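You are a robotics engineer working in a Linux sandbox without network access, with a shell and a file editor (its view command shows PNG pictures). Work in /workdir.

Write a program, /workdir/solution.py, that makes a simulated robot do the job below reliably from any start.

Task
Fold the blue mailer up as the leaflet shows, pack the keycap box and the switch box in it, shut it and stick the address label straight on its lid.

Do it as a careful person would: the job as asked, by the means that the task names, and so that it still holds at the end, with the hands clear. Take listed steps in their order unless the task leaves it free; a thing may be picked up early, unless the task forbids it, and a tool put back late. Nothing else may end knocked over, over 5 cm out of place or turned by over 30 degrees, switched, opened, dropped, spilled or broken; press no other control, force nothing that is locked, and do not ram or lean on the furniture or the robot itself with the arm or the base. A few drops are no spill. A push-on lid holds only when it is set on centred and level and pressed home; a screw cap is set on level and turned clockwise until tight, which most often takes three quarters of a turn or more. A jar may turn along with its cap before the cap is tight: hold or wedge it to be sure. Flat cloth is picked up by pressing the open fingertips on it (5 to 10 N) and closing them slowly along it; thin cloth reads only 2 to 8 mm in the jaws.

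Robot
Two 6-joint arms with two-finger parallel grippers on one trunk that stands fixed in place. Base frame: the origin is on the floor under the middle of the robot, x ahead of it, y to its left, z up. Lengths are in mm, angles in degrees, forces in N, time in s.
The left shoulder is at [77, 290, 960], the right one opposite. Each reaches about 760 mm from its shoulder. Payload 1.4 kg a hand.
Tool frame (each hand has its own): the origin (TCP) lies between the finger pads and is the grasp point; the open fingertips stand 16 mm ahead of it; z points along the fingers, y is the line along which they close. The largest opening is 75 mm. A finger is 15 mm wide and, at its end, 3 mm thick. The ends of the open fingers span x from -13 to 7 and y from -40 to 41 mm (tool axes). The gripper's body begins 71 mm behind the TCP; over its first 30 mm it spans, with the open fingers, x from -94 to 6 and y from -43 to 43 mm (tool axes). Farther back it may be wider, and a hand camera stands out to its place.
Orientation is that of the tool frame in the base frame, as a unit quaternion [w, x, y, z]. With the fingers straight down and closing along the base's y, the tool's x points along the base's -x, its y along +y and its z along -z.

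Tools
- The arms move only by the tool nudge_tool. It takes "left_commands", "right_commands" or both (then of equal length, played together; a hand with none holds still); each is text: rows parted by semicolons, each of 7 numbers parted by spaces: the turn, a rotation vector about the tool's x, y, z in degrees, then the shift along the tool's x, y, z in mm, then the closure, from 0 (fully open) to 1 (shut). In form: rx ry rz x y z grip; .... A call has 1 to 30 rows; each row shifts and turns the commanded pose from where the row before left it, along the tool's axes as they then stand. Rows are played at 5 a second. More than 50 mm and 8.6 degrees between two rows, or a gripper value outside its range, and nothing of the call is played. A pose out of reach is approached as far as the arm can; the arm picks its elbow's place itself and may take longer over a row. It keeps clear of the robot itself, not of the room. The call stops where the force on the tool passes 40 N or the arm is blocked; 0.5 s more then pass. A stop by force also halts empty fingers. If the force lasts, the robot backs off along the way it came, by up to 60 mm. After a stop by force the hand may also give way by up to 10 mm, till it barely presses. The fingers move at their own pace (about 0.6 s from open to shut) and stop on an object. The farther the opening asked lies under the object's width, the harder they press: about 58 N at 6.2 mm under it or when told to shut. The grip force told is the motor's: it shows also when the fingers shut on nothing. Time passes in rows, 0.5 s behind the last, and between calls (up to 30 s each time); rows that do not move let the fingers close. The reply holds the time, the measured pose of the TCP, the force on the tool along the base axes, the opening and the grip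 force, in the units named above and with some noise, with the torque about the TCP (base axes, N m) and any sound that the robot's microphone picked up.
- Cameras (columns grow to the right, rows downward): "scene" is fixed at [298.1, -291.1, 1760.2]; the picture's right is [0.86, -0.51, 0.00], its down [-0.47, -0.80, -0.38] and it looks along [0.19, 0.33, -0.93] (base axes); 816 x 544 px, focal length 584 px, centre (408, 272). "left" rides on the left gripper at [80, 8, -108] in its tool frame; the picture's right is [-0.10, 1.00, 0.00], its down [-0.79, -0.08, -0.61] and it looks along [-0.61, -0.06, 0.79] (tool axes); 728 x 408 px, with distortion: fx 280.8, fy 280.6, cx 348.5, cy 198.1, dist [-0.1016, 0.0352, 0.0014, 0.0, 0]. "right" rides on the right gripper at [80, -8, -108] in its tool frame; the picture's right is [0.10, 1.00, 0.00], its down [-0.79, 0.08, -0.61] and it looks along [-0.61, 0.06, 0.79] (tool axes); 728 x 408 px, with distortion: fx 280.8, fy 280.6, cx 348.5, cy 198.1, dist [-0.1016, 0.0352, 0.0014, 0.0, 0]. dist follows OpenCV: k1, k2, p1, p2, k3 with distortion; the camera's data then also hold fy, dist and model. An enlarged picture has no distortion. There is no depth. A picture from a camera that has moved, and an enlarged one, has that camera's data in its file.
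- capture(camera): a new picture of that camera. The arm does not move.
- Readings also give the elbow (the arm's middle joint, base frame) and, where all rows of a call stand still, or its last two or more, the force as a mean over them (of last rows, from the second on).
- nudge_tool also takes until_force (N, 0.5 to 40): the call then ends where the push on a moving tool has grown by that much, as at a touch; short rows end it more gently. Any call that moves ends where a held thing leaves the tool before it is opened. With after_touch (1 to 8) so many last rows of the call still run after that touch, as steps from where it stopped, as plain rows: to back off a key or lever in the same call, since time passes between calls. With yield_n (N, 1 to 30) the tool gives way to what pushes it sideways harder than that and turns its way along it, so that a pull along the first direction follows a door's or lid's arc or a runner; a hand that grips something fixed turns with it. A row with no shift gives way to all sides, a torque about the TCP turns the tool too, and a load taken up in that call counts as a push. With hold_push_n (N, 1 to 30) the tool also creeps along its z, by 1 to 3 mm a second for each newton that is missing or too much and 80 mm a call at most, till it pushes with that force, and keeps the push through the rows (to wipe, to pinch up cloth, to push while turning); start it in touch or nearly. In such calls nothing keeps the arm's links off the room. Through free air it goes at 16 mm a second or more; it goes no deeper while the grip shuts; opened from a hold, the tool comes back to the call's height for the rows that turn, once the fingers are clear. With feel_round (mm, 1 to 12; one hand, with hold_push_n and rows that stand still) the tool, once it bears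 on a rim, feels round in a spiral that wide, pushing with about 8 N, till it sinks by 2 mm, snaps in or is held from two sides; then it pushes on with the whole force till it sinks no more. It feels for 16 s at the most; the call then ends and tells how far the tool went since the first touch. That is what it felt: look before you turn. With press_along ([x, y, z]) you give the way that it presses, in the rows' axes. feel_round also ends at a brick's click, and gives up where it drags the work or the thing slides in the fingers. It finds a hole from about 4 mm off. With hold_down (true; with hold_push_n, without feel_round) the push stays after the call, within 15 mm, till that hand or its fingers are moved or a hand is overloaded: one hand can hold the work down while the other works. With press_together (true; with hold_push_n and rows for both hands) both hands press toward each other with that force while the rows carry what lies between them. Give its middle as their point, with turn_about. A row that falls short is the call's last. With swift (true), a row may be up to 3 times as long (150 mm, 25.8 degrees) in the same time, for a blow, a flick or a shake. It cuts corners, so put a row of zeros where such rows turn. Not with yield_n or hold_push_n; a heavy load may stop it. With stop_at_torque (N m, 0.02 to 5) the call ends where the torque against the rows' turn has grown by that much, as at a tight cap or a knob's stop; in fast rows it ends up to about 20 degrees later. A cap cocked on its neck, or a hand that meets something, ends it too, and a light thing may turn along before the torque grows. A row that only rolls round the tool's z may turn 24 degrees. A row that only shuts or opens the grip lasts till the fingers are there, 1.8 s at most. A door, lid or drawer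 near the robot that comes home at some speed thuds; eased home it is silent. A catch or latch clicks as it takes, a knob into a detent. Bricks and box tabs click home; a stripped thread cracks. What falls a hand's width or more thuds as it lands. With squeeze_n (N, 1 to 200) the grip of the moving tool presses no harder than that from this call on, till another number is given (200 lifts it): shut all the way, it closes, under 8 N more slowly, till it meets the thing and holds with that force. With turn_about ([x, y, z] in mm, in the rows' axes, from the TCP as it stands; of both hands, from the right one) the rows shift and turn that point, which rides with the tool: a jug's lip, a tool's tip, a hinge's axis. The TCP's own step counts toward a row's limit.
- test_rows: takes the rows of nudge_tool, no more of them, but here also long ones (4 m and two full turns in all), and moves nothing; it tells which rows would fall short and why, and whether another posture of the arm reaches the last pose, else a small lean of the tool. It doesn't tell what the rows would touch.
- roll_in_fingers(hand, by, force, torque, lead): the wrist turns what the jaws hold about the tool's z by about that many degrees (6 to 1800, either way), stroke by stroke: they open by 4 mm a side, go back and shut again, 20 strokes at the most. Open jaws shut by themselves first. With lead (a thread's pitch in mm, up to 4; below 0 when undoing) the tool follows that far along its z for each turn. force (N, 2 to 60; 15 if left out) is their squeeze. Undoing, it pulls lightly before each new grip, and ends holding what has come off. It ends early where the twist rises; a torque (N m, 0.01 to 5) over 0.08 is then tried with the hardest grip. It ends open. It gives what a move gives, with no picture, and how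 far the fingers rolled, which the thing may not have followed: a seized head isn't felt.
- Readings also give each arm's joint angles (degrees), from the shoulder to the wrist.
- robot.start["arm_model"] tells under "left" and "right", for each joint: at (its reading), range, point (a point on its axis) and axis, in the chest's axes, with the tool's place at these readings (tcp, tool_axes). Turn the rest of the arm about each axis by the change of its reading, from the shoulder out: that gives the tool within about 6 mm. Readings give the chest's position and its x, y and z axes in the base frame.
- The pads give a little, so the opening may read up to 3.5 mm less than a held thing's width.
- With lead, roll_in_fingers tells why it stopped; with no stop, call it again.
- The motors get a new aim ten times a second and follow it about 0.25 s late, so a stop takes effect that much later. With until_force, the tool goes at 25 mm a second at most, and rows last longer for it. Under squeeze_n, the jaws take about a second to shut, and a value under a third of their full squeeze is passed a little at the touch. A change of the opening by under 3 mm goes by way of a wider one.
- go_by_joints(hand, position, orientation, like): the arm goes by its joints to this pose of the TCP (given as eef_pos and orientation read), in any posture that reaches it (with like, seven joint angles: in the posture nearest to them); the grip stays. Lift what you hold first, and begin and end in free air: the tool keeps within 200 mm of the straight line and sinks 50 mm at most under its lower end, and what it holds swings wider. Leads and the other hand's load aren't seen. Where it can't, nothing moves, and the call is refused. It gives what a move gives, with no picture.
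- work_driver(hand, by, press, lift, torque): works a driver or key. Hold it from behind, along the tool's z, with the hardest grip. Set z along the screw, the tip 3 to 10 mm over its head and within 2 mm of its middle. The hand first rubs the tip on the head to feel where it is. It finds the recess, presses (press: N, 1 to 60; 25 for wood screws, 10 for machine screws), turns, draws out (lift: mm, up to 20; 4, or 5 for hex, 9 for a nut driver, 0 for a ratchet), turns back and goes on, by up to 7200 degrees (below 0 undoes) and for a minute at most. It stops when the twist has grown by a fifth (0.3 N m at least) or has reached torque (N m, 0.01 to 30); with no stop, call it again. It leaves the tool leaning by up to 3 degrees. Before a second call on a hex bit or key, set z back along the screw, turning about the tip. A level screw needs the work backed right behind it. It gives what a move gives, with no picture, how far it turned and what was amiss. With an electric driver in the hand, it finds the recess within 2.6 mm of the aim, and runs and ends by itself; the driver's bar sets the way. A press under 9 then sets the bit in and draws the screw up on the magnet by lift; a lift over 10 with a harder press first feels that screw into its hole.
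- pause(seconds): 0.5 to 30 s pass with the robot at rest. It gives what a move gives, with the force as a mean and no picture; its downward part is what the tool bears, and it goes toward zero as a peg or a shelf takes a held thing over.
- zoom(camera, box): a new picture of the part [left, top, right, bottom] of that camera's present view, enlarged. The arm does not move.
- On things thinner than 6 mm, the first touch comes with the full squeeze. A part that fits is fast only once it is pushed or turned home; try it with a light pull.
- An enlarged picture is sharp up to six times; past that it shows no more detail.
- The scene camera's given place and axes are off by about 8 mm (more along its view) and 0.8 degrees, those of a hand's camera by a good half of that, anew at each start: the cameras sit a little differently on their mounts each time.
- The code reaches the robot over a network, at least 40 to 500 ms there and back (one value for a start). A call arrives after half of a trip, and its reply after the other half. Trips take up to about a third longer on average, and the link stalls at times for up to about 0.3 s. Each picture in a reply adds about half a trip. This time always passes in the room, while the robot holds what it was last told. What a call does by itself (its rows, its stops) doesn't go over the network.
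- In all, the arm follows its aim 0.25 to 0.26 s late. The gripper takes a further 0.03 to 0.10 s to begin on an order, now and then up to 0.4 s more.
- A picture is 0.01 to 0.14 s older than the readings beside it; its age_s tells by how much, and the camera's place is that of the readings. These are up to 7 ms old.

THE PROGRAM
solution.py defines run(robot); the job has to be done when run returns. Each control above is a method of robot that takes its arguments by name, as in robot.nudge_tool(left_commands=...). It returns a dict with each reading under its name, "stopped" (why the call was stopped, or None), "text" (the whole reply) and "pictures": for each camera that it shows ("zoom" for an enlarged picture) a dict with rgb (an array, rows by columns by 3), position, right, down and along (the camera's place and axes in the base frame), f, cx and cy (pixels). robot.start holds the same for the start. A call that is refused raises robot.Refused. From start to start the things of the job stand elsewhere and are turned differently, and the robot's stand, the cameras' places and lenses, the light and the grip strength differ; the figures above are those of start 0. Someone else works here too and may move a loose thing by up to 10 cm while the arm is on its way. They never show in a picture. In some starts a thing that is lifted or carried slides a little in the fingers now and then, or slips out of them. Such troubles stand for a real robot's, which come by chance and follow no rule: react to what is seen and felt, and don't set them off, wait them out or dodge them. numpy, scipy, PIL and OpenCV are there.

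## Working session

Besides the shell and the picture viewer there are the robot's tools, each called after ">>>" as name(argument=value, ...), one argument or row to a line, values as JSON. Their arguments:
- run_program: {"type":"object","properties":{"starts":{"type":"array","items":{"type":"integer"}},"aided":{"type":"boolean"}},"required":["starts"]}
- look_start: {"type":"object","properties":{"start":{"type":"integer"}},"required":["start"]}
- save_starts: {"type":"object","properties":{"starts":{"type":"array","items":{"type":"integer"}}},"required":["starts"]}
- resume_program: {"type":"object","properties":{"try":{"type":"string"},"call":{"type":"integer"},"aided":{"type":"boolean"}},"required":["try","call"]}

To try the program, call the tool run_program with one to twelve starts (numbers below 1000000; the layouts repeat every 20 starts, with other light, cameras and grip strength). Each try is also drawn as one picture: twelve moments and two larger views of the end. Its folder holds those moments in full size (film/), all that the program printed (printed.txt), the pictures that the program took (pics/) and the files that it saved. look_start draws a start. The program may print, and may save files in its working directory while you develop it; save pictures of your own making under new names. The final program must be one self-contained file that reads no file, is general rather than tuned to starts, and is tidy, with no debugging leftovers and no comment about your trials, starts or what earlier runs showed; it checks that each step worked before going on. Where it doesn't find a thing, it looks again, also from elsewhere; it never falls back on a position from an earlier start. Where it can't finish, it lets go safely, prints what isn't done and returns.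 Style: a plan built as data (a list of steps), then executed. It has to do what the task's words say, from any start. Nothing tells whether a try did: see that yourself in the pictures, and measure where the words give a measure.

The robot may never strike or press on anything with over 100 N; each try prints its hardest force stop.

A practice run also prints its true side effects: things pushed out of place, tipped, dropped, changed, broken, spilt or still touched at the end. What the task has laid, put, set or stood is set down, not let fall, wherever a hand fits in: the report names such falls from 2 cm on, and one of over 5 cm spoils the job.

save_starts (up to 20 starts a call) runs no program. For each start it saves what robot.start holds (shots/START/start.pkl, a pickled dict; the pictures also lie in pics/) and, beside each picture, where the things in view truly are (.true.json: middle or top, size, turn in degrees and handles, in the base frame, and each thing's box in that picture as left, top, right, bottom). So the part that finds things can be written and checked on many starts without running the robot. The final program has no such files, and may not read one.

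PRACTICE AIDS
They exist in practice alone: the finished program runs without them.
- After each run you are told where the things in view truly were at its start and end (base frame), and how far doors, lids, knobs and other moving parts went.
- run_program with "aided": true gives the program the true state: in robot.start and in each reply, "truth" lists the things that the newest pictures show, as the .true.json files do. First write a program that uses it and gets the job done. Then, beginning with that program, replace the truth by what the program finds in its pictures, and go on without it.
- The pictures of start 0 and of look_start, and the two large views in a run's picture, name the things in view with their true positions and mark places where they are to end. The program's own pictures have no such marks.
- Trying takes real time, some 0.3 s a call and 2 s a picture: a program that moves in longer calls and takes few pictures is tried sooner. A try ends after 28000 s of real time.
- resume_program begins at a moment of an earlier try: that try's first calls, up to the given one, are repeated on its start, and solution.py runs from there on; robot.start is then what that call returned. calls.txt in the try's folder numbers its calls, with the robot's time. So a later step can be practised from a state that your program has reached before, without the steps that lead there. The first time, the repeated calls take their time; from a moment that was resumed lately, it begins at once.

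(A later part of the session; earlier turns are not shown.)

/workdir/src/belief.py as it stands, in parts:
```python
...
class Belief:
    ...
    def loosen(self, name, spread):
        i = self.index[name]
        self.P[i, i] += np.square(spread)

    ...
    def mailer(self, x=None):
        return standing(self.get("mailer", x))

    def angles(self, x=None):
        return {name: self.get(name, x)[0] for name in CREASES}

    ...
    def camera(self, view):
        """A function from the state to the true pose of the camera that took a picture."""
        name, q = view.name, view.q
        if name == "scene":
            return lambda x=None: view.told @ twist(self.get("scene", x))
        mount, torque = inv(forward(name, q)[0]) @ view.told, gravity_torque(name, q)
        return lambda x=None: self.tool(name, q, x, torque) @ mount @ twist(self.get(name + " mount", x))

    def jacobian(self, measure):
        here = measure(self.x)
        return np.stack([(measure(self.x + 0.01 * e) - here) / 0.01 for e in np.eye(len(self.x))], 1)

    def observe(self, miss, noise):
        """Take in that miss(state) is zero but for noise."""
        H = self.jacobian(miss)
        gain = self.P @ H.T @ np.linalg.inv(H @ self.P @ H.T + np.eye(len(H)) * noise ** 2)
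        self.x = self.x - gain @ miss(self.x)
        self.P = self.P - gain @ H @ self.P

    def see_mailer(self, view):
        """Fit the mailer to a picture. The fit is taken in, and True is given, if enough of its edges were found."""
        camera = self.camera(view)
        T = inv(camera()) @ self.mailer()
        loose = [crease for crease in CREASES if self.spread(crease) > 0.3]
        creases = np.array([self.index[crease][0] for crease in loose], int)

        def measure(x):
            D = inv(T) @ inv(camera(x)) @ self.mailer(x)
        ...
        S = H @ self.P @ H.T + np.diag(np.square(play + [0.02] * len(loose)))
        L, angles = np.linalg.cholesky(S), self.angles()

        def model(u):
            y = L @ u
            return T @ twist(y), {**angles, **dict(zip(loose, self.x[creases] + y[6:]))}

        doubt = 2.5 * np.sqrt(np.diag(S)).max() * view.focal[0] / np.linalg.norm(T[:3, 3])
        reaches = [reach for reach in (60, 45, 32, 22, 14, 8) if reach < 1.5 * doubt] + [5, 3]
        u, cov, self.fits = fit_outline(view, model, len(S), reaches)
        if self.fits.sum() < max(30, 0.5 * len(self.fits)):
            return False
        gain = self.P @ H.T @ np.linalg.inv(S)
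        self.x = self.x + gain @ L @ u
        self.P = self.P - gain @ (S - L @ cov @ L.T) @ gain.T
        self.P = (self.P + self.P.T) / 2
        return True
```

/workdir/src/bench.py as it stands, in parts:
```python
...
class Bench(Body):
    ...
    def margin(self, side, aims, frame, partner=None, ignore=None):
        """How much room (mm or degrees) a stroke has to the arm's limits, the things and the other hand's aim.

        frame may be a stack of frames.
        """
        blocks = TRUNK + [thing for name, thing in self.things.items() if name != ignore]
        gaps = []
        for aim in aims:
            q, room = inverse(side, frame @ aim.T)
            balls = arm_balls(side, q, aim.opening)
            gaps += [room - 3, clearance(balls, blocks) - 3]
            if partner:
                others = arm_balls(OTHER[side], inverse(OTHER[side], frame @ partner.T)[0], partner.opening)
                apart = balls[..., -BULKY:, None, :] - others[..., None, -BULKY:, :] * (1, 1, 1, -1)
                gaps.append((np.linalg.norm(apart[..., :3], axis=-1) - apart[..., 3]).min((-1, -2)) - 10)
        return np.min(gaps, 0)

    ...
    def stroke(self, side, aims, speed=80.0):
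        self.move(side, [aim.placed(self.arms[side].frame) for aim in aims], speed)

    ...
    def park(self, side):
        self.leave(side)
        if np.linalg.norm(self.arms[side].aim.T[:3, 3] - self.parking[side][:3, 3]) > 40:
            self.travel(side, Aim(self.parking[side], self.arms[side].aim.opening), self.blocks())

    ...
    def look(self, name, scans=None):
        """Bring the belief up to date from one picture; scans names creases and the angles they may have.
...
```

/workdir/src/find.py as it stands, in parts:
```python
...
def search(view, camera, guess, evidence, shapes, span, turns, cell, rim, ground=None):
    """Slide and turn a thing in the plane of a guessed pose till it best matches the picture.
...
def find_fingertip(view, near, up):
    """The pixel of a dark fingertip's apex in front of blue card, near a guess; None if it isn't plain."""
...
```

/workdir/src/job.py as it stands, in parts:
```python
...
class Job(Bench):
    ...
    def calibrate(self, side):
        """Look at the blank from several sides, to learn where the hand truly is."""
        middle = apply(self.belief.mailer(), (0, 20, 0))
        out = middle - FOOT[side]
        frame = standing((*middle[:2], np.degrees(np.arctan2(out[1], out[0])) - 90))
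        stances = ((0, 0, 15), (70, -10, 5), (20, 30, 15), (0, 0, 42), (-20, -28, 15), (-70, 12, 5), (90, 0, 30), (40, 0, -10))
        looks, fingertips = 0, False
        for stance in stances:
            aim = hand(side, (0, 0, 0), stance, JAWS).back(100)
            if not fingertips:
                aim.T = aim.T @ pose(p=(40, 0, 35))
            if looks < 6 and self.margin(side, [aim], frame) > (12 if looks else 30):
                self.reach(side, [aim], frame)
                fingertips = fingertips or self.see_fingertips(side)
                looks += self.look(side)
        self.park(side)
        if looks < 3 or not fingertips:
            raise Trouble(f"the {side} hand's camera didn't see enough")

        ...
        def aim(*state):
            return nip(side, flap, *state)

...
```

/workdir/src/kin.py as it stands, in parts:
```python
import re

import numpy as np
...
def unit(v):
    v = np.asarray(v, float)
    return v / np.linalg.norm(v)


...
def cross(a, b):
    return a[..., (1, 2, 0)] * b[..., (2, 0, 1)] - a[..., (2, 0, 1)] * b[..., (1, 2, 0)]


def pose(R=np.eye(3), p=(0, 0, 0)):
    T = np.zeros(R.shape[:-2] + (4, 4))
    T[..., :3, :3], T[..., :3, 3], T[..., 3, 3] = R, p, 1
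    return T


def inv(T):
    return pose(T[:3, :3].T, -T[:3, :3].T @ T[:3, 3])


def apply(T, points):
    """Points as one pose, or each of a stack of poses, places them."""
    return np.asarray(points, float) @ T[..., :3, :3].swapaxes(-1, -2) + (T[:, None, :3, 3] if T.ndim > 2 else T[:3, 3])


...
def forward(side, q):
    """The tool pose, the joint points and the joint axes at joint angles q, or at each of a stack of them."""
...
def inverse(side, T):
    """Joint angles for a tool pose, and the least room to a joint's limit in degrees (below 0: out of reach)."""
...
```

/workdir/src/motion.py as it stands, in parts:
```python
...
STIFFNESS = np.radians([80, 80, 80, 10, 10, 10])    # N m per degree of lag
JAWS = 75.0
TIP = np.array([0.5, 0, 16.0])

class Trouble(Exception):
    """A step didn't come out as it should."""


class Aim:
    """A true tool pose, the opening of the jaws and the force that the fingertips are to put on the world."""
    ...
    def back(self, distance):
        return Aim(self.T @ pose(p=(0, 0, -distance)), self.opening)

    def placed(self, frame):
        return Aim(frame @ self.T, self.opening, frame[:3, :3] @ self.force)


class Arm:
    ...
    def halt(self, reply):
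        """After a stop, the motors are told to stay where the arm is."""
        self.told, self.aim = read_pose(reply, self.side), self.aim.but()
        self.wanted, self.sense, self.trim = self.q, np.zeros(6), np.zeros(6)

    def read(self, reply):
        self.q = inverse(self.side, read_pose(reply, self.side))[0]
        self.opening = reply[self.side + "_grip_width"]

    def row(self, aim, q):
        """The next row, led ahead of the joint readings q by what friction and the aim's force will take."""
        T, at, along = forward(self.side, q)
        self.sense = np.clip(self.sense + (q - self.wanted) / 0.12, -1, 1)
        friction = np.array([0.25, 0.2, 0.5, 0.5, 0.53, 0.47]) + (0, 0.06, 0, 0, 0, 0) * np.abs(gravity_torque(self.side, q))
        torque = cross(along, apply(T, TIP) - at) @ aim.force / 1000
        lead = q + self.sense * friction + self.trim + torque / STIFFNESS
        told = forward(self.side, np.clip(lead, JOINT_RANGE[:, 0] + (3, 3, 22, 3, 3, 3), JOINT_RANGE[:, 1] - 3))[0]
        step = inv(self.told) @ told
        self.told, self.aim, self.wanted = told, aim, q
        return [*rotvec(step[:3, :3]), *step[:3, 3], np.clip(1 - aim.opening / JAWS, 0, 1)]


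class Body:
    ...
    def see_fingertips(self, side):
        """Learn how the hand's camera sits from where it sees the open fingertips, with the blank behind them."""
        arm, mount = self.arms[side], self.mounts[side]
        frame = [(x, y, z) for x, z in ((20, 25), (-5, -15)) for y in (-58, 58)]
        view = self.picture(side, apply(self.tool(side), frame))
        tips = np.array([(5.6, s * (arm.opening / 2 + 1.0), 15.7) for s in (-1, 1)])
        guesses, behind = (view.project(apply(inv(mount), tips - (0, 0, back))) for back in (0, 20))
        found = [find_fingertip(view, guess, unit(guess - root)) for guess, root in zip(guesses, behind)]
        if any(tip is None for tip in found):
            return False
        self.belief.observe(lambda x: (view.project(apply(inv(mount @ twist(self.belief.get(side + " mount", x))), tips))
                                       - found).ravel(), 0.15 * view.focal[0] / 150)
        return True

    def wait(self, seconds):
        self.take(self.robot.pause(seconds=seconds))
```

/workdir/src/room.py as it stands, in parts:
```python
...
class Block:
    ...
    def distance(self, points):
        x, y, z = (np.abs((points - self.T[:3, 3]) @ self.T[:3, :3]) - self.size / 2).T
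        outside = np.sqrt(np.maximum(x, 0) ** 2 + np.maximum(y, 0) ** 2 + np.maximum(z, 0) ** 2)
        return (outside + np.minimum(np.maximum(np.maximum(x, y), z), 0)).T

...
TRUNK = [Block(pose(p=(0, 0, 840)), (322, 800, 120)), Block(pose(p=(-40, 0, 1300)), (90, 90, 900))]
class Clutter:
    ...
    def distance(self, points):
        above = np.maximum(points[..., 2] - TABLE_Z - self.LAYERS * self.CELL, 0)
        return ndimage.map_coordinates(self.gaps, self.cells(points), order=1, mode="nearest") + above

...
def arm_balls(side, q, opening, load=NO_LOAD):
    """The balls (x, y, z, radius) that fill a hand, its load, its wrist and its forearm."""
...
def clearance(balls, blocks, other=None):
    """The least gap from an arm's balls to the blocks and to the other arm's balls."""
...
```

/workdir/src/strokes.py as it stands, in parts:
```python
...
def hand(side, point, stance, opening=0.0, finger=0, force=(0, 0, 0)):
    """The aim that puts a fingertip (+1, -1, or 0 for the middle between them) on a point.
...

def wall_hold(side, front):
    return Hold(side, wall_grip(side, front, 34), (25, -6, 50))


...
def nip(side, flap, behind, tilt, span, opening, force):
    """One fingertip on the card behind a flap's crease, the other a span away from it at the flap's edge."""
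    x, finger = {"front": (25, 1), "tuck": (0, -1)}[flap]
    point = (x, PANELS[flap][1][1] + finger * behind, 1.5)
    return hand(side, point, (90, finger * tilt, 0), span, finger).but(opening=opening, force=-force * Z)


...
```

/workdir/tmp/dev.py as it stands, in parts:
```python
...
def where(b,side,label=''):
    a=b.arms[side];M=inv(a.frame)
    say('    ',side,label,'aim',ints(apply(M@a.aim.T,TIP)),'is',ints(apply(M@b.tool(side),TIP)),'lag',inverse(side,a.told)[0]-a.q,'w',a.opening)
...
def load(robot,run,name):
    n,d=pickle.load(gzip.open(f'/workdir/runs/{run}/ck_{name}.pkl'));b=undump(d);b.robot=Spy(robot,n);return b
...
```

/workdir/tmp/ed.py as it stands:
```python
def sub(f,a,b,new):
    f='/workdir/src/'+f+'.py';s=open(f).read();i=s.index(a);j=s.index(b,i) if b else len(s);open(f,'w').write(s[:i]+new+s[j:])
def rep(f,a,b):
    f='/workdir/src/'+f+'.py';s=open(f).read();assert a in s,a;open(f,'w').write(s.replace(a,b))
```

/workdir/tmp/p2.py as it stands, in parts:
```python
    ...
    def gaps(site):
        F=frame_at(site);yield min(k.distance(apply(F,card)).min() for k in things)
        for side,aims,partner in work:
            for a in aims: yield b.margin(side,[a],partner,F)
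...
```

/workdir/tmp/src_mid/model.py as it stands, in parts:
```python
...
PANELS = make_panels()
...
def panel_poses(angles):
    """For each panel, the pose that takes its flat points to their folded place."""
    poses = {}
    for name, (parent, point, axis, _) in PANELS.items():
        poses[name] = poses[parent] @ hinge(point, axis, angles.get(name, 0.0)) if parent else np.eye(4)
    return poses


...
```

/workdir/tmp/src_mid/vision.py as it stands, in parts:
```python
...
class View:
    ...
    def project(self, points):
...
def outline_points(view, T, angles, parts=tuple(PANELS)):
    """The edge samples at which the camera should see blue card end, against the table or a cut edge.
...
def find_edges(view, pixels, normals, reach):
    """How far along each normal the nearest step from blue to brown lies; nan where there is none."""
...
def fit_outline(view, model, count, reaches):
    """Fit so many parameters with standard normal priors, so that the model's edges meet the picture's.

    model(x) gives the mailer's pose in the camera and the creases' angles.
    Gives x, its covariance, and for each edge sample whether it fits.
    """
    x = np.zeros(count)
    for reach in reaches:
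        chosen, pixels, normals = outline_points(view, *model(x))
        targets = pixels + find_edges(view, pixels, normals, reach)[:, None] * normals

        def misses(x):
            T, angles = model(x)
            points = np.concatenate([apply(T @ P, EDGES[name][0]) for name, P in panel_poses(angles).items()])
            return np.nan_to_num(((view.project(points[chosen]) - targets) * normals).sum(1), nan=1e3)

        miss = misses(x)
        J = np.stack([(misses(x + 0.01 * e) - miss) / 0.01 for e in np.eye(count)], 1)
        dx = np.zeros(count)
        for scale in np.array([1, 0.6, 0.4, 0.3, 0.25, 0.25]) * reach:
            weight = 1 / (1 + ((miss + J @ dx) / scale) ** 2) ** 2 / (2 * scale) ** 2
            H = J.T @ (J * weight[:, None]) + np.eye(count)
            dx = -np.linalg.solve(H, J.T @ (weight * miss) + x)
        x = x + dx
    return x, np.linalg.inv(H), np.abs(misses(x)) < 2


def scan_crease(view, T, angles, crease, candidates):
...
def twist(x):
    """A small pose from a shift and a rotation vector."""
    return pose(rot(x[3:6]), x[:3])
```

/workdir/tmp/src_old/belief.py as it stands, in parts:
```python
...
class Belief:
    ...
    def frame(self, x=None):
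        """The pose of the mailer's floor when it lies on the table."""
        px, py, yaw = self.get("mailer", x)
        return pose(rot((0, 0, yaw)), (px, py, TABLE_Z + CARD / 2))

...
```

```bash
cd /workdir && ls -t tmp/*.py | tr '\n' ' '; echo; cat tmp/p1.py | head -90
```

```text
tmp/r.py tmp/t2.py tmp/dry.py tmp/ed.py tmp/g3.py tmp/dev.py tmp/dev_old.py tmp/t.py tmp/e33.py tmp/dry0.py tmp/e32.py tmp/e31.py tmp/p3.py tmp/off.py tmp/e30.py tmp/p4.py tmp/e29.py tmp/plans.py tmp/p2.py tmp/e28.py tmp/e27.py tmp/e26.py tmp/e25.py tmp/e24.py tmp/e23.py tmp/e22.py tmp/g1.py tmp/e21.py tmp/p1.py tmp/geo2.py tmp/e20.py tmp/g2.py tmp/e19.py tmp/e18.py tmp/e15.py tmp/e16.py tmp/a11.py tmp/e17.py tmp/a9.py tmp/e14.py tmp/e13.py tmp/e12.py tmp/a10.py tmp/e11.py tmp/e10.py tmp/e9.py tmp/a8.py tmp/a7.py tmp/e8.py tmp/a6.py tmp/e7.py tmp/e6.py tmp/e5.py tmp/e4.py tmp/a5.py tmp/e3.py tmp/a4.py tmp/a3.py tmp/a2.py tmp/lib.py tmp/e2.py tmp/mont.py tmp/e1.py tmp/kin.py tmp/rect.py tmp/geo.py 

def nips(b,side,crease,x,az,tmax,hold=7):
    B=b.belief;hy=PANELS[crease][1][1];d,r={'front':(1,56.6),'tuck':(-1,50)}[crease];f=d*round(sin(az))
    def N(a,t,w,g,F=13,z=0):
        aim=hand(side,(x,hy+d*a,1.5+z),(az,f*d*d*t*(1),0),w,f,(0,0,-F));aim.opening=g;return aim
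    for k in range(6):
        al=B.get(crease)[0];c=r*cos(al);a=min(75-c-5.5-3*(al>8),15);t0=-3 if al<4 else -1
        if k==0: b.reach(side,N(a,t0,75,75,0,30));b.look(side);cmp(b,'pre')
        b.stroke(side,[N(a,t0,75,75,0,20),N(a,t0,75,75,0,6),N(a,t0,75,75,0,1),N(a,t0,75,75)],100)
        rows(b,side,[N(a-3,t0,c+a-3,0)]*3,squeeze_n=8);w0=b.arms[side].opening
        if al<30 and w0<c-8: say('missed',w0);w=w0;guess=al
        else:
            rows(b,side,[N((a-3)*max(0,1-1.5*s)+1,tmax*s,(c+(a-3)*max(0,1-1.5*s))*(1-s*.5*(al>33)),0,min(13,17-11*s)) for s in np.arange(1,7)/6]);w=b.arms[side].opening
            rows(b,side,[N(1,tmax,w,0,5)]*3);w2=b.arms[side].opening;hpeek(b,side,(k,w0,w,w2));w=w2
            if w<8 and al>25:
                wait(b,hold);hpeek(b,side);b.stroke(side,[N(1,0,w,0,3)],150);b.stroke(side,[N(14,0,40,40,0,6),N(14,0,40,40,0,65)],150)
                B.expect(crease,.6*(90+tmax),8);B.loosen('mailer',(6,6,3));b.look(side);cmp(b,'done');return
            guess=.5*(tmax+np.degrees(np.arccos(min(1,w/r)))) if w>8 else al+5
            b.stroke(side,[N(8,tmax-10,75,75,0,8)],200)
        b.stroke(side,[N(a,0,75,75,0,30)],200)
        B.expect(crease,guess,8);B.loosen('mailer',(6,6,3));b.look(side);cmp(b,k)
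def drag(b,side,to):
    B=b.belief;b.hold(side,hand(side,(10,5,1.5),(90,0,0),70),12,62)
    a=b.arms[side].aim;D=pose(rot((0,0,to[2])),(*to[:2],741.45))@inv(B.frame());T=D@a.T;F=unit((T-a.T)[:3,3])*6.5-(0,0,12)
    b.move({side:[Aim(a.T,a.opening,F),Aim(T,a.opening,F),Aim(T,a.opening,(0,0,-10))]},80);b.release(side,40)
    B.expect('mailer',to,(10,10,4));b.look('scene');cmp(b,'dragged')
```

```bash
cd /workdir && cat tmp/dry.py tmp/ed.py tmp/lib.py; ls tmp/lay; B=076 TO=4 ./show 0 1 3 4 5 6 7 8 9 | grep -v "^## [034]" | sed 's/## . calibrate the//; s/ arm call.*//' | awk '{ if ($1=="===") printf "\n%s ",$2; else if (NF==1) printf "| %s ",$1; else printf "%s(%s) ",$3,$NF }'
```

```text
# offline run of the plan with perfect motion and no vision
exec(open('/workdir/tmp/lib.py').read());import json,traceback
class Fake:
    Refused=Exception
    def __init__(s,n): s.start=pickle.load(open(f'/workdir/shots/{n}/start.pkl','rb'))
log=[];rowsum=[0]
def play(self,s,w,**k):
    rowsum[0]+=len(w)*.2+1
    m=np.min([[inverse(s,forward(s,q)[0])[1]]+[clearance(arm_balls(s,q,a.opening),*z) for z in((TRUNK,),([t for n,t in self.things.items() if n not in SKIP],),([],self.balls(OTHER[s])))] for a,q in w[::-2]],0)
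    a=self.arms[s];a.aim,a.wanted=w[-1];a.q=a.wanted;a.opening=a.aim.opening if a.aim.opening>0 or a.opening>50 or not(self.exits[s] or len(a.load)) else a.opening
    if (m<(5,8,4,6)).any(): log.append(f'!{s[0]}{sys._getframe(3).f_lineno}{m.round().astype(int).tolist()}')
def pinch(self,s,aims,f):
    _p(self,s,aims,f);fr=sys._getframe(1)
    w={'pick_box':lambda:fr.f_locals['size'][0],'raise_flap':lambda:60 if fr.f_locals['angle']<33 else 2}.get(fr.f_code.co_name,lambda:2)();self.arms[s].opening=w;return w
def reset(self,s,T): a=self.arms[s];a.q=a.wanted=inverse(s,T)[0];a.aim=Aim(T,75)
def best(self,*a):
    t=time.time();r=_b(self,*a);log.append(f'{r[0].round().astype(int).tolist()}:{r[1]:.0f}');return r
_p,_b=Bench.pinch,Bench.best_site
Body.play=play;Bench.pinch=pinch;Body.reset=reset;Bench.best_site=best
Bench.look=Body.see_fingertips=lambda *a,**k:True
Body.settle=Body.wait=Body.picture=Body.camera=Job.survey=Job.sight_box=Job.sight_label=lambda *a,**k:None
find_box=find_label=lambda v,c,g,*a,**k:(g,1)
def start(self):
    T={t['name']:t for f in glob.glob(f'/workdir/shots/{N}/pics/*.true.json') for t in json.load(open(f))['things']}
    for s in SIGN: self.reset(s,self.parking[s]);self.belief.expect(s+' sag',[0]*6,.1)
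    if os.path.exists(f'/workdir/tmp/lay/{N}.pkl'):
        d=pickle.load(open(f'/workdir/tmp/lay/{N}.pkl','rb'));self.belief.expect('mailer',d.pop('site'),1)
        for n,v in d.items(): c=Clutter if n=='clutter' else Block;o=c.__new__(c);o.__dict__.update(v);self.things[n]=o
        return
    P=lambda n,h:standing((*T[n]['centre'][:2],T[n]['yaw']),h)
    self.belief.expect('mailer',site_of(P('blue mailer',0)),1);known=[apply(self.belief.mailer(),EDGES[n][0]) for n in PANELS]
    for n in BOXES:
        if n in T: self.things[n]=box_block(n,P(n,17))
    if 'address label' in T: l=P('address label',75);self.things.update(feeder=feeder_block(l),label=Block(l,(*LABEL,10)))
    c=self.things['clutter']=Block(pose(p=(1300,0,0)),(1000,3000,3000));c.support=lambda p:p[...,0]-200
PLAN[0]=("start",start,());del PLAN[3]
for N in map(int,sys.argv[1:]):
    j=Job(Fake(N));t0=time.time();rowsum[0]=0;out=[]
    for name,f,args in PLAN:
        log.clear();SKIP=(args[0],) if f is Job.pack else ('label',) if 'label' in name else ()
        try: f(j,*args)
        except (Trouble,KeyError) as e: log.append(f'TROUBLE {e} @{[x.lineno for x in traceback.extract_tb(e.__traceback__) if "job" in x.filename]}');j.exits={s:[] for s in SIGN};[reset(j,s,j.parking[s]) for s in SIGN]
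        if os.environ.get('V') or any(l[0] in'!T' or int(l.split(':')[1])<9 for l in log): out.append(f'   {name}: '+' '.join(dict.fromkeys(log)))
    print(N,'cpu',round(time.time()-t0),'robot s',round(rowsum[0]),*out,sep='\n' if 0 else ' ' if not out else '\n'.replace('\n',' ') ) if not out else print(N,'cpu',round(time.time()-t0),'robot s',round(rowsum[0]),'\n'+'\n'.join(out))
def sub(f,a,b,new):
    f='/workdir/src/'+f+'.py';s=open(f).read();i=s.index(a);j=s.index(b,i) if b else len(s);open(f,'w').write(s[:i]+new+s[j:])
def rep(f,a,b):
    f='/workdir/src/'+f+'.py';s=open(f).read();assert a in s,a;open(f,'w').write(s.replace(a,b))
import pickle,sys,glob,os,time
for _f in open('/workdir/src/ORDER').read().split():
    exec(compile(open(f'/workdir/src/{_f}').read(),f'/workdir/src/{_f}','exec'))
np.set_printoptions(suppress=True,linewidth=200,precision=1)
def overlay(view,T,angles,name=None,k=1):
    im=cv2.resize(np.ascontiguousarray(view.rgb[...,::-1]).astype(np.uint8),None,fx=k,fy=k)
    for n,P in panel_poses(angles).items():
        p=(view.project(apply(T@P,[(x,y,0) for x,y in PANELS[n][3]]))+.5)*k-.5
        cv2.polylines(im,[np.round(p*8).astype(np.int32)],True,(0,255,255),1,cv2.LINE_AA,shift=3)
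    if name: cv2.imwrite(name,im)
    return im
22(2026) 
runs/076_start1 298/310(-6,-6,-1) | left 119/149(-14,-4,-1) 137/175(-18,-1,-0) 165/173(-18,-1,-0) 158/166(-18,-2,-0) | right 158/181(-12,-1,0) 131/144(-11,-1,0) 167/181(-10,-1,1) 
runs/076_start3 277/308(1,6,0) | left 146/181(-1,4,0) 130/136(-1,4,0) 129/170(-3,6,0) 141/203(-3,6,0) 143/173(-2,5,0) 141/177(-3,5,0) | right 155/186(-7,-1,-0) 124/156(-7,-1,-0) 139/195(-7,-1,-0) 149/180(-7,-1,-0) 
runs/076_start4 271/327(5,14,-0) | left 169/192(0,10,0) 116/156(-0,10,0) 119/135(1,10,0) 170/208(1,9,0) 162/172(1,9,0) | right 146/186(1,7,0) 131/153(1,6,0) 144/181(1,5,0) 166/174(1,5,0) 
runs/076_start5 286/310(2,-18,0) | left 143/164(2,-13,0) 124/141(2,-12,0) 169/203(5,-10,-0) 164/181(5,-10,-0) | right 167/190(2,-9,-0) 144/157(2,-8,-0) 161/207(1,-8,-0) 152/169(1,-8,-0) 156/172(1,-8,-0) 
runs/076_start6 259/310(11,14,-0) | left 132/175(3,8,-0) 125/175(2,7,0) 156/182(1,7,0) 123/148(1,7,0) | right 127/182(2,5,0) 117/141(2,4,0) 141/195(3,4,0) 173/182(3,4,0) 
runs/076_start7 300/310(-3,-10,0) | left 169/181(-5,-3,0) 148/155(-6,-2,0) 165/172(-7,-1,0) 169/183(-7,-1,0) 169/178(-7,-1,0) 150/159(-7,-1,0) | right 168/179(-7,-2,0) 133/147(-6,-2,0) 162/203(-6,-2,0) 164/174(-5,-2,0) 
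runs/076_start8 216/331(-2,10,0) | left 205/233(-5,0,0) UNSEEN(-5,0,0) 154/166(-7,-2,1) 109/152(-7,-3,1) UNSEEN(-7,-3,1) UNSEEN(-7,-3,1) | right 137/156(-4,-1,1) 144/168(-2,-0,1) 158/183(-1,-1,1) 177/184(-1,-1,1) 
runs/076_start9 291/310(-7,-7,-0) | left 162/177(0,-5,-1) 134/143(1,-6,-1) 133/164(1,-6,-1) 171/186(1,-7,-1) | right 165/177(1,-7,-1) 132/138(1,-7,-1) 161/177(1,-7,-1) 164/178(1,-7,-1) ls: cannot access 'tmp/lay': No such file or directory
```

```bash
cd /workdir && cat > tmp/lk.py <<'E'
# python3 tmp/lk.py run:call[,call..] ...  -> tmp/a.png  (belief before in yellow, after refit in green; RAW=1 none)
exec(open('/workdir/tmp/lib.py').read());import gzip
CLS={k:globals()[k] for k in('Block','Clutter','Job','Arm','Aim','Belief','View')}
def undump(o):
    if isinstance(o,tuple) and len(o)==3 and isinstance(o[0],str) and o[0]=='@':
        c=CLS[o[1]];x=c.__new__(c);x.__dict__.update({k:undump(v) for k,v in o[2].items()});return x
    if isinstance(o,dict): return {k:undump(v) for k,v in o.items()}
    if isinstance(o,list): return [undump(v) for v in o]
    return o
def rdir(run): a,b=run.split('_');return f'/workdir/runs/{int(a):03d}_start{b}'
def ck(run,n): return undump(pickle.load(gzip.open(f'{rdir(run)}/ck_{n}.pkl'))[1])
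def looks(run):
    d=rdir(run);f=open(d+'/looks.pkl','rb');out=[]
    while True:
        try: out.append(pickle.load(f))
        except Exception: break
    pics=sorted(p for p in glob.glob(d+'/pics/*.png') if not os.path.basename(p).startswith('000'))[-len(out):]
    res={}
    for e,p in zip(out,pics): e['file']=p;res[e['n']]=e
    return res
def get(e):
    v=undump(e['view']);v.rgb=(cv2.imread(e['file'])[...,::-1]*e['gain']).astype(np.float32);v.open=cv2.imdecode(e['open'],0)
    return v,undump(e['belief'])
def draw(im,v,B,col):
    T=inv(B.camera(v)())@B.mailer()
    for n,P in panel_poses(B.angles()).items():
        p=v.project(apply(T@P,[(x,y,0) for x,y in PANELS[n][3]]));cv2.polylines(im,[np.round(p*8).astype(np.int32)],True,col,1,cv2.LINE_AA,shift=3)
def montage(ims,w=520,cols=3):
    h=int(w*.6);ims=[cv2.resize(i,(w,h),interpolation=cv2.INTER_AREA) for i in ims];cols=min(cols,len(ims))
    while len(ims)%cols: ims.append(ims[0]*0)
    cv2.imwrite('/workdir/tmp/a.png',np.vstack([np.hstack(ims[i:i+cols]) for i in range(0,len(ims),cols)]))
if __name__=='__main__' and sys.argv[0].endswith('lk.py'):
    ims=[]
    for a in sys.argv[1:]:
        run,calls=a.split(':');E=looks(run);K=list(E)
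        for c in calls.split(','):
            ks=[K[int(c)]] if c[0]=='-' else [k for k in K if int(c.split('-')[0])<=k<=int(c.split('-')[-1])]
            for k in ks:
                v,B=get(E[k]);im=np.ascontiguousarray(v.rgb[...,::-1].clip(0,255)).astype(np.uint8)
                if not os.environ.get('RAW'):
                    im[v.open==0]//=2;draw(im,v,B,(0,255,255))
                    if os.environ.get('FIT') and B.see_mailer(v): draw(im,v,B,(0,255,0))
                cv2.putText(im,f'{run}:{k}',(5,22),0,.7,(255,255,255),2);ims.append(im)
    montage(ims,int(os.environ.get('W',520)),int(os.environ.get('C',3)))
E
ls runs/076_start0/pics | tr '\n' ' '; grep UNSEEN runs/076_start8/log.txt | head -3; python3 tmp/lk.py 76_0:7,9,11 76_8:9,15,17
```

```text
000_left.json 000_left.png 000_right.json 000_right.png 000_scene.json 000_scene.png 003_scene.json 003_scene.png 004_zoom.json 004_zoom.png 006_zoom.json 006_zoom.png 007_left.json 007_left.png 010_left.json 010_left.png 012_left.json 012_left.png 014_left.json 014_left.png 017_zoom.json 017_zoom.png   9 l UNSEEN 73/174 340,106,-128 err -5,0,0 
  15 l UNSEEN 63/170 338,103,-127 err -7,-3,1 
  17 l UNSEEN 30/170 338,103,-127 err -7,-3,1 
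```

View /workdir/tmp/a.png

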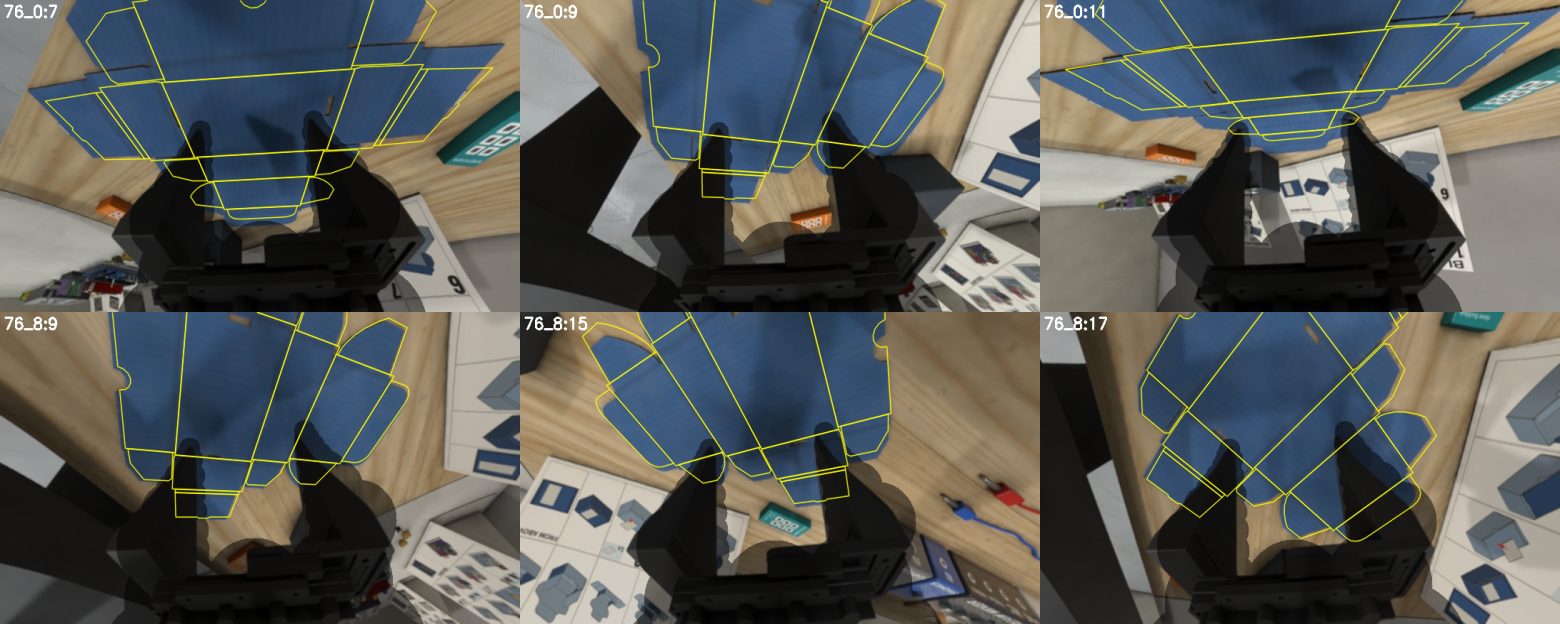

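```bash
cd /workdir && cat > tmp/t.py <<'E'
exec(open('/workdir/tmp/lk.py').read())
ims=[]
_f=fit_outline
def fit_outline(view,model,count,reaches):
    x,c,ok=_f(view,model,count,reaches);print(reaches,x)
    ch,px,nm=outline_points(view,*model(x));d=find_edges(view,px,nm,8)
    im=np.ascontiguousarray(view.rgb[...,::-1].clip(0,255)).astype(np.uint8)
    for p,n,e in zip(px,nm,d):
        if np.isnan(e): cv2.circle(im,tuple(p.astype(int)),2,(0,0,255),-1)
        else: cv2.line(im,tuple(p.astype(int)),tuple((p+5*e*n).astype(int)),(0,255,0),1);cv2.circle(im,tuple(p.astype(int)),1,(0,255,255),-1)
    ims.append(im);return x,c,ok
for r,k in(('76_0',7),('76_0',9),('76_8',9),('76_8',17)):
    v,B=get(looks(r)[k]);print(B.get('left mount'),B.get('left offset'),B.get('left base'),B.get('scene'));B.see_mailer(v)
montage(ims,700,2)
E
python3 tmp/t.py
```

```text
[-4.5  0.7  5.5 -0.  -0.1  0. ] [0. 0. 0. 0. 0. 0.] [0. 0. 0. 0. 0. 0.] [ 4.9 -6.  13.9 -0.6 -0.4  0.4]
[60, 45, 32, 22, 14, 8, 5, 3] [ 0.3 -0.6  0.4  0.6 -0.  -0.4]
[-4.5  0.7  5.5 -0.  -0.1  0. ] [0. 0. 0. 0. 0. 0.] [0. 0. 0. 0. 0. 0.] [ 4.9 -6.  13.9 -0.6 -0.4  0.4]
[60, 45, 32, 22, 14, 8, 5, 3] [ 0.3 -0.4  0.6  0.8  0.3 -0.2]
[ 1.3  0.   9.   0.2 -0.4  3.1] [-2.5 -0.6  0.   2.4 -2.1  2.8] [ 2.   5.4  3.4 -0.2 -0.   0. ] [-1.7  1.3 12.9 -0.4 -0.  -0.3]
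[5, 3] [ 0.9 -0.7  0.1  0.5 -1.  -0.6]
[ 0.9 -0.2  8.8  0.1 -0.3  3.1] [-1.4 -0.  -0.3  2.  -1.9  4. ] [1.7 7.8 5.9 0.1 0.1 0. ] [ 2.4  3.   9.7 -0.5 -0.2 -0.4]
[5, 3] [-0.2 -0.7 -0.1  0.1  0.1 -0.3]
```

View /workdir/tmp/a.png

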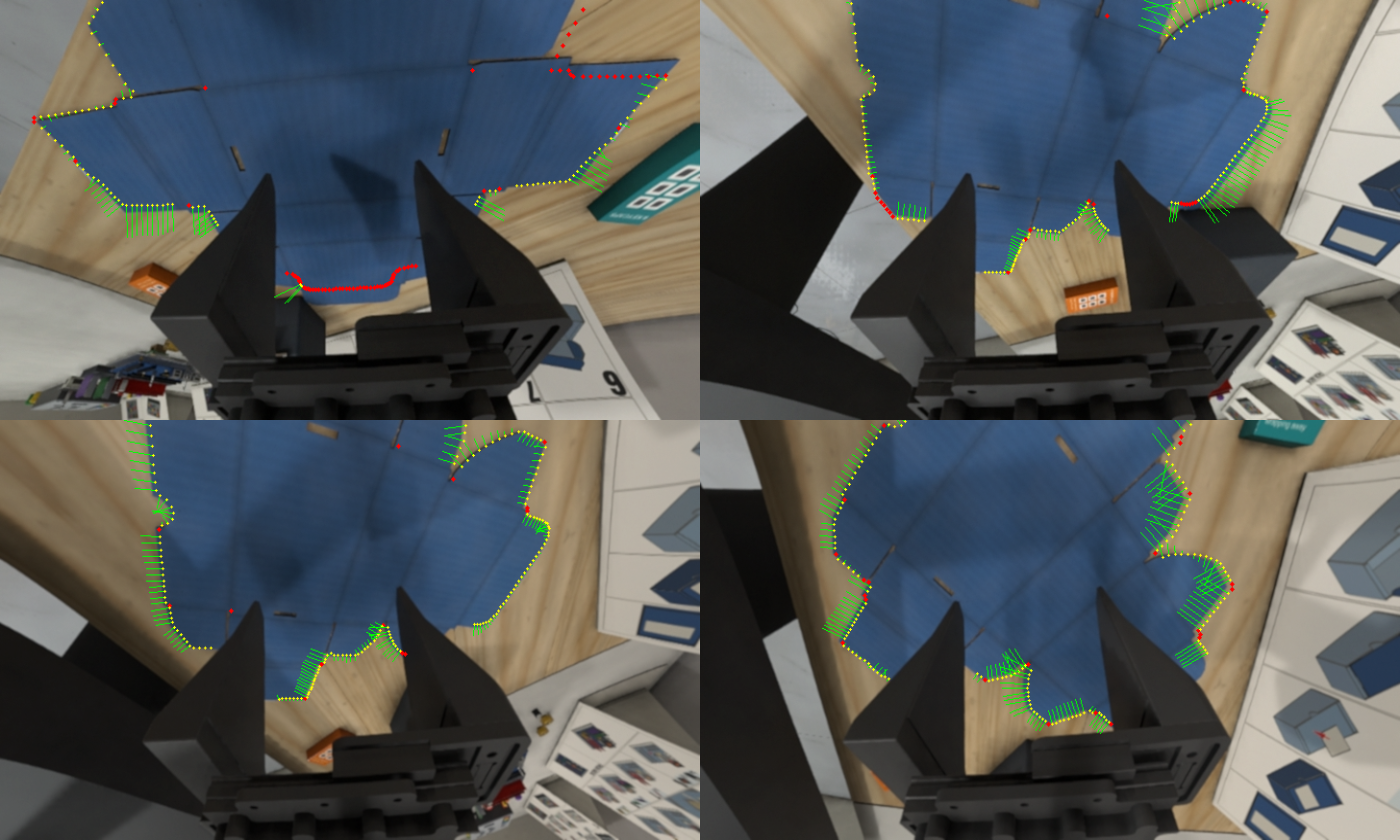

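```bash
cd /workdir && cat > tmp/t.py <<'E'
exec(open('/workdir/tmp/ed.py').read())
sub('vision','    x = np.zeros(count)\n    for reach in reaches:','        chosen, pixels','''    x, queue = np.zeros(count), [reach for reach in reaches for _ in range(5)]
    while queue:
        reach = queue.pop(0)
''')
rep('vision','''        x = x + dx
    return x''','''        x = x + dx
        if np.abs(J @ dx).max(initial=0) < 0.1 * reach:
            queue = [shorter for shorter in queue if shorter < reach]
    return x''')
rep('vision','np.array([1, 0.6, 0.4, 0.3, 0.25, 0.25]) * reach','np.array([1, 0.7, 0.5, 0.4, 0.35, 0.35]) * reach')
rep('vision','/ (2 * scale) ** 2','/ (1.4 * scale) ** 2')
sub('belief','    def observe','    def see_mailer','''    def observe(self, miss, noise):
        """Take in that miss(state) is zero but for noise; False if that is too unlikely."""
        H, off = self.jacobian(miss), miss(self.x)
        sureness = np.linalg.inv(H @ self.P @ H.T + np.eye(len(H)) * noise ** 2)
        if off @ sureness @ off > 16:
            return False
        gain = self.P @ H.T @ sureness
        self.x, self.P = self.x - gain @ off, self.P - gain @ H @ self.P
        return True

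''')
rep('belief','(60, 45, 32, 22, 14, 8) if reach < 1.5 * doubt] + [5, 3]','(60, 36, 22, 14) if reach < 1.5 * doubt] + [8, 5, 3]')
sub('motion','        if any(tip is None','    def wait','''
        def miss(x):
            return (view.project(apply(inv(mount @ twist(self.belief.get(side + " mount", x))), tips)) - found).ravel()

        return all(tip is not None for tip in found) and self.belief.observe(miss, 0.15 * view.focal[0] / 150)

''')
E
python3 tmp/t.py; cat > tmp/t2.py <<'E'
exec(open('/workdir/tmp/lk.py').read());import copy
ims=[]
for s in range(10):
    E=looks(f'76_{s}');B=None;out=f'{s}:';t0=time.time()
    for k,e in list(E.items())[1:]:
        v,B0=get(e)
        if B is None: B=B0
        elif v.name=='scene': break
        if v.name!='scene' and 'zoom' in e['file']:
            mount=inv(forward(v.name,v.q)[0])@v.told;tips=np.array([(5.6,q*38.45,15.7) for q in(-1,1)])
            g,bh=(v.project(apply(inv(mount),tips-(0,0,b))) for b in(0,20));f=[find_fingertip(v,a,unit(a-b)) for a,b in zip(g,bh)]
            ok=all(t is not None for t in f) and B.observe(lambda x:(v.project(apply(inv(mount@twist(B.get(v.name+' mount',x))),tips))-f).ravel(),.15*v.focal[0]/150)
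            out+=f' |{v.name[0]} tips {ok} {B.get(v.name+" mount")}'
            if not ok:
                im=np.ascontiguousarray(v.rgb[...,::-1].clip(0,255)).astype(np.uint8)
                for t in f:
                    if t is not None: cv2.circle(im,tuple(t.astype(int)),3,(0,255,255),1)
                ims.append(im)
            continue
        F=copy.deepcopy(B);T0=inv(B.camera(v)())@B.mailer();ok=B.see_mailer(v)
        out+=f' {"" if ok else "X"}{B.fits.mean()*100:.0f}'
        if v.name!='scene':
            F.loosen(v.name+' mount',(9,9,9,3,3,3));F.see_mailer(v);T1=inv(F.camera(v)())@F.mailer();tip=apply(inv(v.told)@forward(v.name,v.q)[0],TIP)
            out+=f'/{F.fits.mean()*100:.0f}({np.linalg.norm(apply(inv(T0),tip)-apply(inv(T1),tip)):.1f})'
    print(out,round(time.time()-t0,1))
montage(ims,400,4)
E
python3 tmp/t2.py
```

```text
0: 91 |l tips True [-3.4  0.5  5.6 -0.  -0.1 -0. ] 84/85(17.9) 88/88(2.2) 75/72(8.0) 94/94(0.4) 1.6
1: 96 |l tips True [ 0.6 -0.4 -1.1  0.  -0.   0.1] 94/93(7.5) 97/96(8.9) 95/95(3.9) 96/96(3.9) |r tips True [-3.1 -2.2  1.6  0.1 -0.1 -0.2] 94/94(24.5) 94/93(2.8) 93/93(0.7) 2.3
2: 70 |l tips True [ 1.6  0.1 -3.2  0.  -0.   0.4] 65/65(19.0) 0.7
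3: 90 |l tips True [-2.5 -0.5  0.6  0.  -0.1  0.3] 82/83(11.4) 96/96(2.3) 78/79(2.8) 75/76(2.7) 83/83(3.1) 80/80(0.5) |r tips True [-3.9 -2.2 -5.1  0.1 -0.1 -0.4] 84/84(12.4) 79/81(4.3) 78/78(5.1) 83/83(1.0) 2.9
4: 83 |l tips True [ 0.8 -1.3 -2.4  0.   0.   0.1] 88/88(16.1) 74/74(3.7) 89/89(2.1) 82/82(1.6) 95/96(2.1) |r tips True [-5.   1.5 -3.3 -0.1 -0.2  0.4] 84/84(18.4) 85/86(3.0) 79/79(2.8) 95/95(2.8) 2.8
5: 92 |l tips True [-3.1 -0.6  1.5  0.  -0.1  0.2] 87/88(34.3) 88/88(2.6) 81/82(4.5) 92/93(1.4) |r tips True [ 0.6 -1.6  5.7  0.  -0.   0.1] 88/88(15.9) 92/92(3.1) 80/77(2.7) 92/93(3.4) 96/96(2.0) 3.5
6: 84 |l tips True [-2.2 -3.7 -0.7  0.1 -0.1  0.3] 76/76(22.3) 84/84(4.0) 86/87(1.8) 83/83(3.4) |r tips False [0. 0. 0. 0. 0. 0.] 70/72(21.2) |r tips True [-0.1 -2.2  1.5  0.1 -0.2  0.3] 82/82(1.0) 72/73(1.7) 95/95(1.2) 2.8
7: 96 |l tips True [-0.1 -0.3  1.3 -0.   0.  -0.3] 93/94(12.4) 94/96(2.9) 96/97(2.4) 93/92(4.0) 94/94(1.1) 95/95(1.5) |r tips True [ 0.8 -0.6 -6.1  0.   0.  -0. ] 94/94(6.3) 95/94(3.4) 86/86(2.3) 95/95(1.1) 3.3
8: 67 |l tips False [0. 0. 0. 0. 0. 0.] 88/88(19.7) 95/95(1.4) 94/94(5.2) 78/93(7.1) 97/95(2.0) 96/96(0.8) |r tips True [ 0.7 -3.2  8.1  0.1  0.1 -0.5] 88/94(26.4) 92/92(3.0) 88/88(1.5) 96/96(0.5) 2.8
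9: 94 |l tips True [ 0.3 -4.9  2.9  0.1 -0.   0.1] 91/91(17.0) 94/94(2.3) 83/90(4.2) 92/91(2.4) |r tips True [ 1.4  3.3 -4.3 -0.1  0.   0.1] 93/93(9.3) 96/96(3.3) 92/92(1.3) 93/92(3.0) 2.3
```

View /workdir/tmp/a.png

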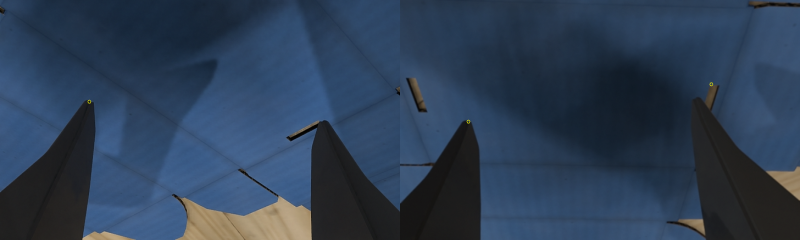

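```bash
cd /workdir && cat > tmp/t.py <<'E'
exec(open('/workdir/tmp/ed.py').read())
rep('motion','class Trouble','''def yielding(side, q, force):
    """How far the joints trail their aim while the fingertips put a force on the world."""
    T, at, along = forward(side, q)
    return (cross(along, T[..., :3, :] @ (*TIP, 1) - at) * force).sum(-1).T / 1000 / STIFFNESS


class Trouble''')
rep('motion','''        T, at, along = forward(self.side, q)
        self.sense''','        self.sense')
rep('motion','''        torque = cross(along, apply(T, TIP) - at) @ aim.force / 1000
''','')
rep('motion','torque / STIFFNESS\n','yielding(self.side, q, aim.force)\n')
rep('bench','''            if partner:
                others''','''            if aim.force.any():
                led = q + yielding(side, q, frame[..., :3, :3] @ aim.force)
                gaps.append(clearance(arm_balls(side, led, aim.opening), TRUNK) - 3)
            if partner:
                others''')
sub('job','        middle = apply(self.belief.mailer(), (0, 20, 0))','    def wall_hold','''        stances = itertools.product((-60, -15, 30, 75, 120), (-28, 0, 30), (-8, 15, 42))
        poses = np.array([self.belief.mailer() @ hand(side, (0, 60, 0), stance).back(100).T for stance in stances])
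        joints, room = inverse(side, poses)[0], self.margin(side, [Aim(np.eye(4), JAWS)], poses)
        novelty = np.where(room > 12, 1000 + room, -1)
        looks, fingertips = 0, False
        for _ in range(10):
            i = novelty.argmax()
            novelty = np.minimum(novelty, np.linalg.norm((joints - joints[i]) * (1, 1, 1, 1, 1.5, 0.4), axis=1))
            self.reach(side, [Aim(np.eye(4), JAWS)], poses[i])
            looks += self.look(side)
            low = Aim(pose(p=(30, 0, 50)), JAWS)
            if looks > 1 and not fingertips and self.margin(side, [low], poses[i]) > 8:
                self.stroke(side, [low], 150)
                fingertips = self.see_fingertips(side)
            if looks > 4 and fingertips:
                return self.park(side)
        raise Trouble(f"the {side} hand's camera didn't see enough")

''')
rep('kin','import re\n','import itertools\nimport re\n')
E
python3 tmp/t.py; cat > tmp/t2.py <<'E'
exec(open('/workdir/tmp/lk.py').read())
for s in (1,6,7,8,9,4,5,3):
    E=looks(f'76_{s}');log=open(rdir(f'76_{s}')+'/log.txt').read();m=re.search(r'short by \S+',log)
    k=int(re.search(r'(?:! |pinch )(\d+)',log.split('## 4')[1]).group(1));e=E[max(i for i in E if i<k)];B=undump(e['belief'])
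    a=nip('left','front',12.9,-3,75,75,13).placed(B.mailer());q=B.joints('left',a.T);ql=q+yielding('left',q,a.force);qt=inverse('left',a.T)[0]
    b=arm_balls('left',ql,75);d=TRUNK[0].distance(b[:,:3])-b[:,3]
    print(s,m and m.group(0),'true',clearance(arm_balls('left',qt,75),TRUNK).round(),'read',clearance(arm_balls('left',q,75),TRUNK).round(),'led',d.min().round(),b[d.argmin()])
E
python3 tmp/t2.py
```

```text
1 short by 15.0 true 9.0 read 4.0 led -10.0 [162.6  72.2 797.5  11.5]
6 short by 5.0 true 18.0 read 12.0 led 4.0 [176.5 117.9 791.3  11.5]
7 short by 5.0 true 20.0 read 17.0 led 11.0 [183.8 102.7 791.2  11.5]
8 short by 5.0 true 19.0 read 17.0 led 6.0 [178.8  78.8 783.9  11.5]
9 None true 18.0 read 24.0 led 16.0 [188.4  41.4 787.5  11.5]
4 None true 28.0 read 22.0 led 18.0 [200.4  14.2 840.3  21. ]
5 None true 126.0 read 128.0 led 124.0 [305.8  52.1 839.4  21. ]
3 None true 49.0 read 50.0 led 45.0 [227.5 155.4 848.1  21. ]
```

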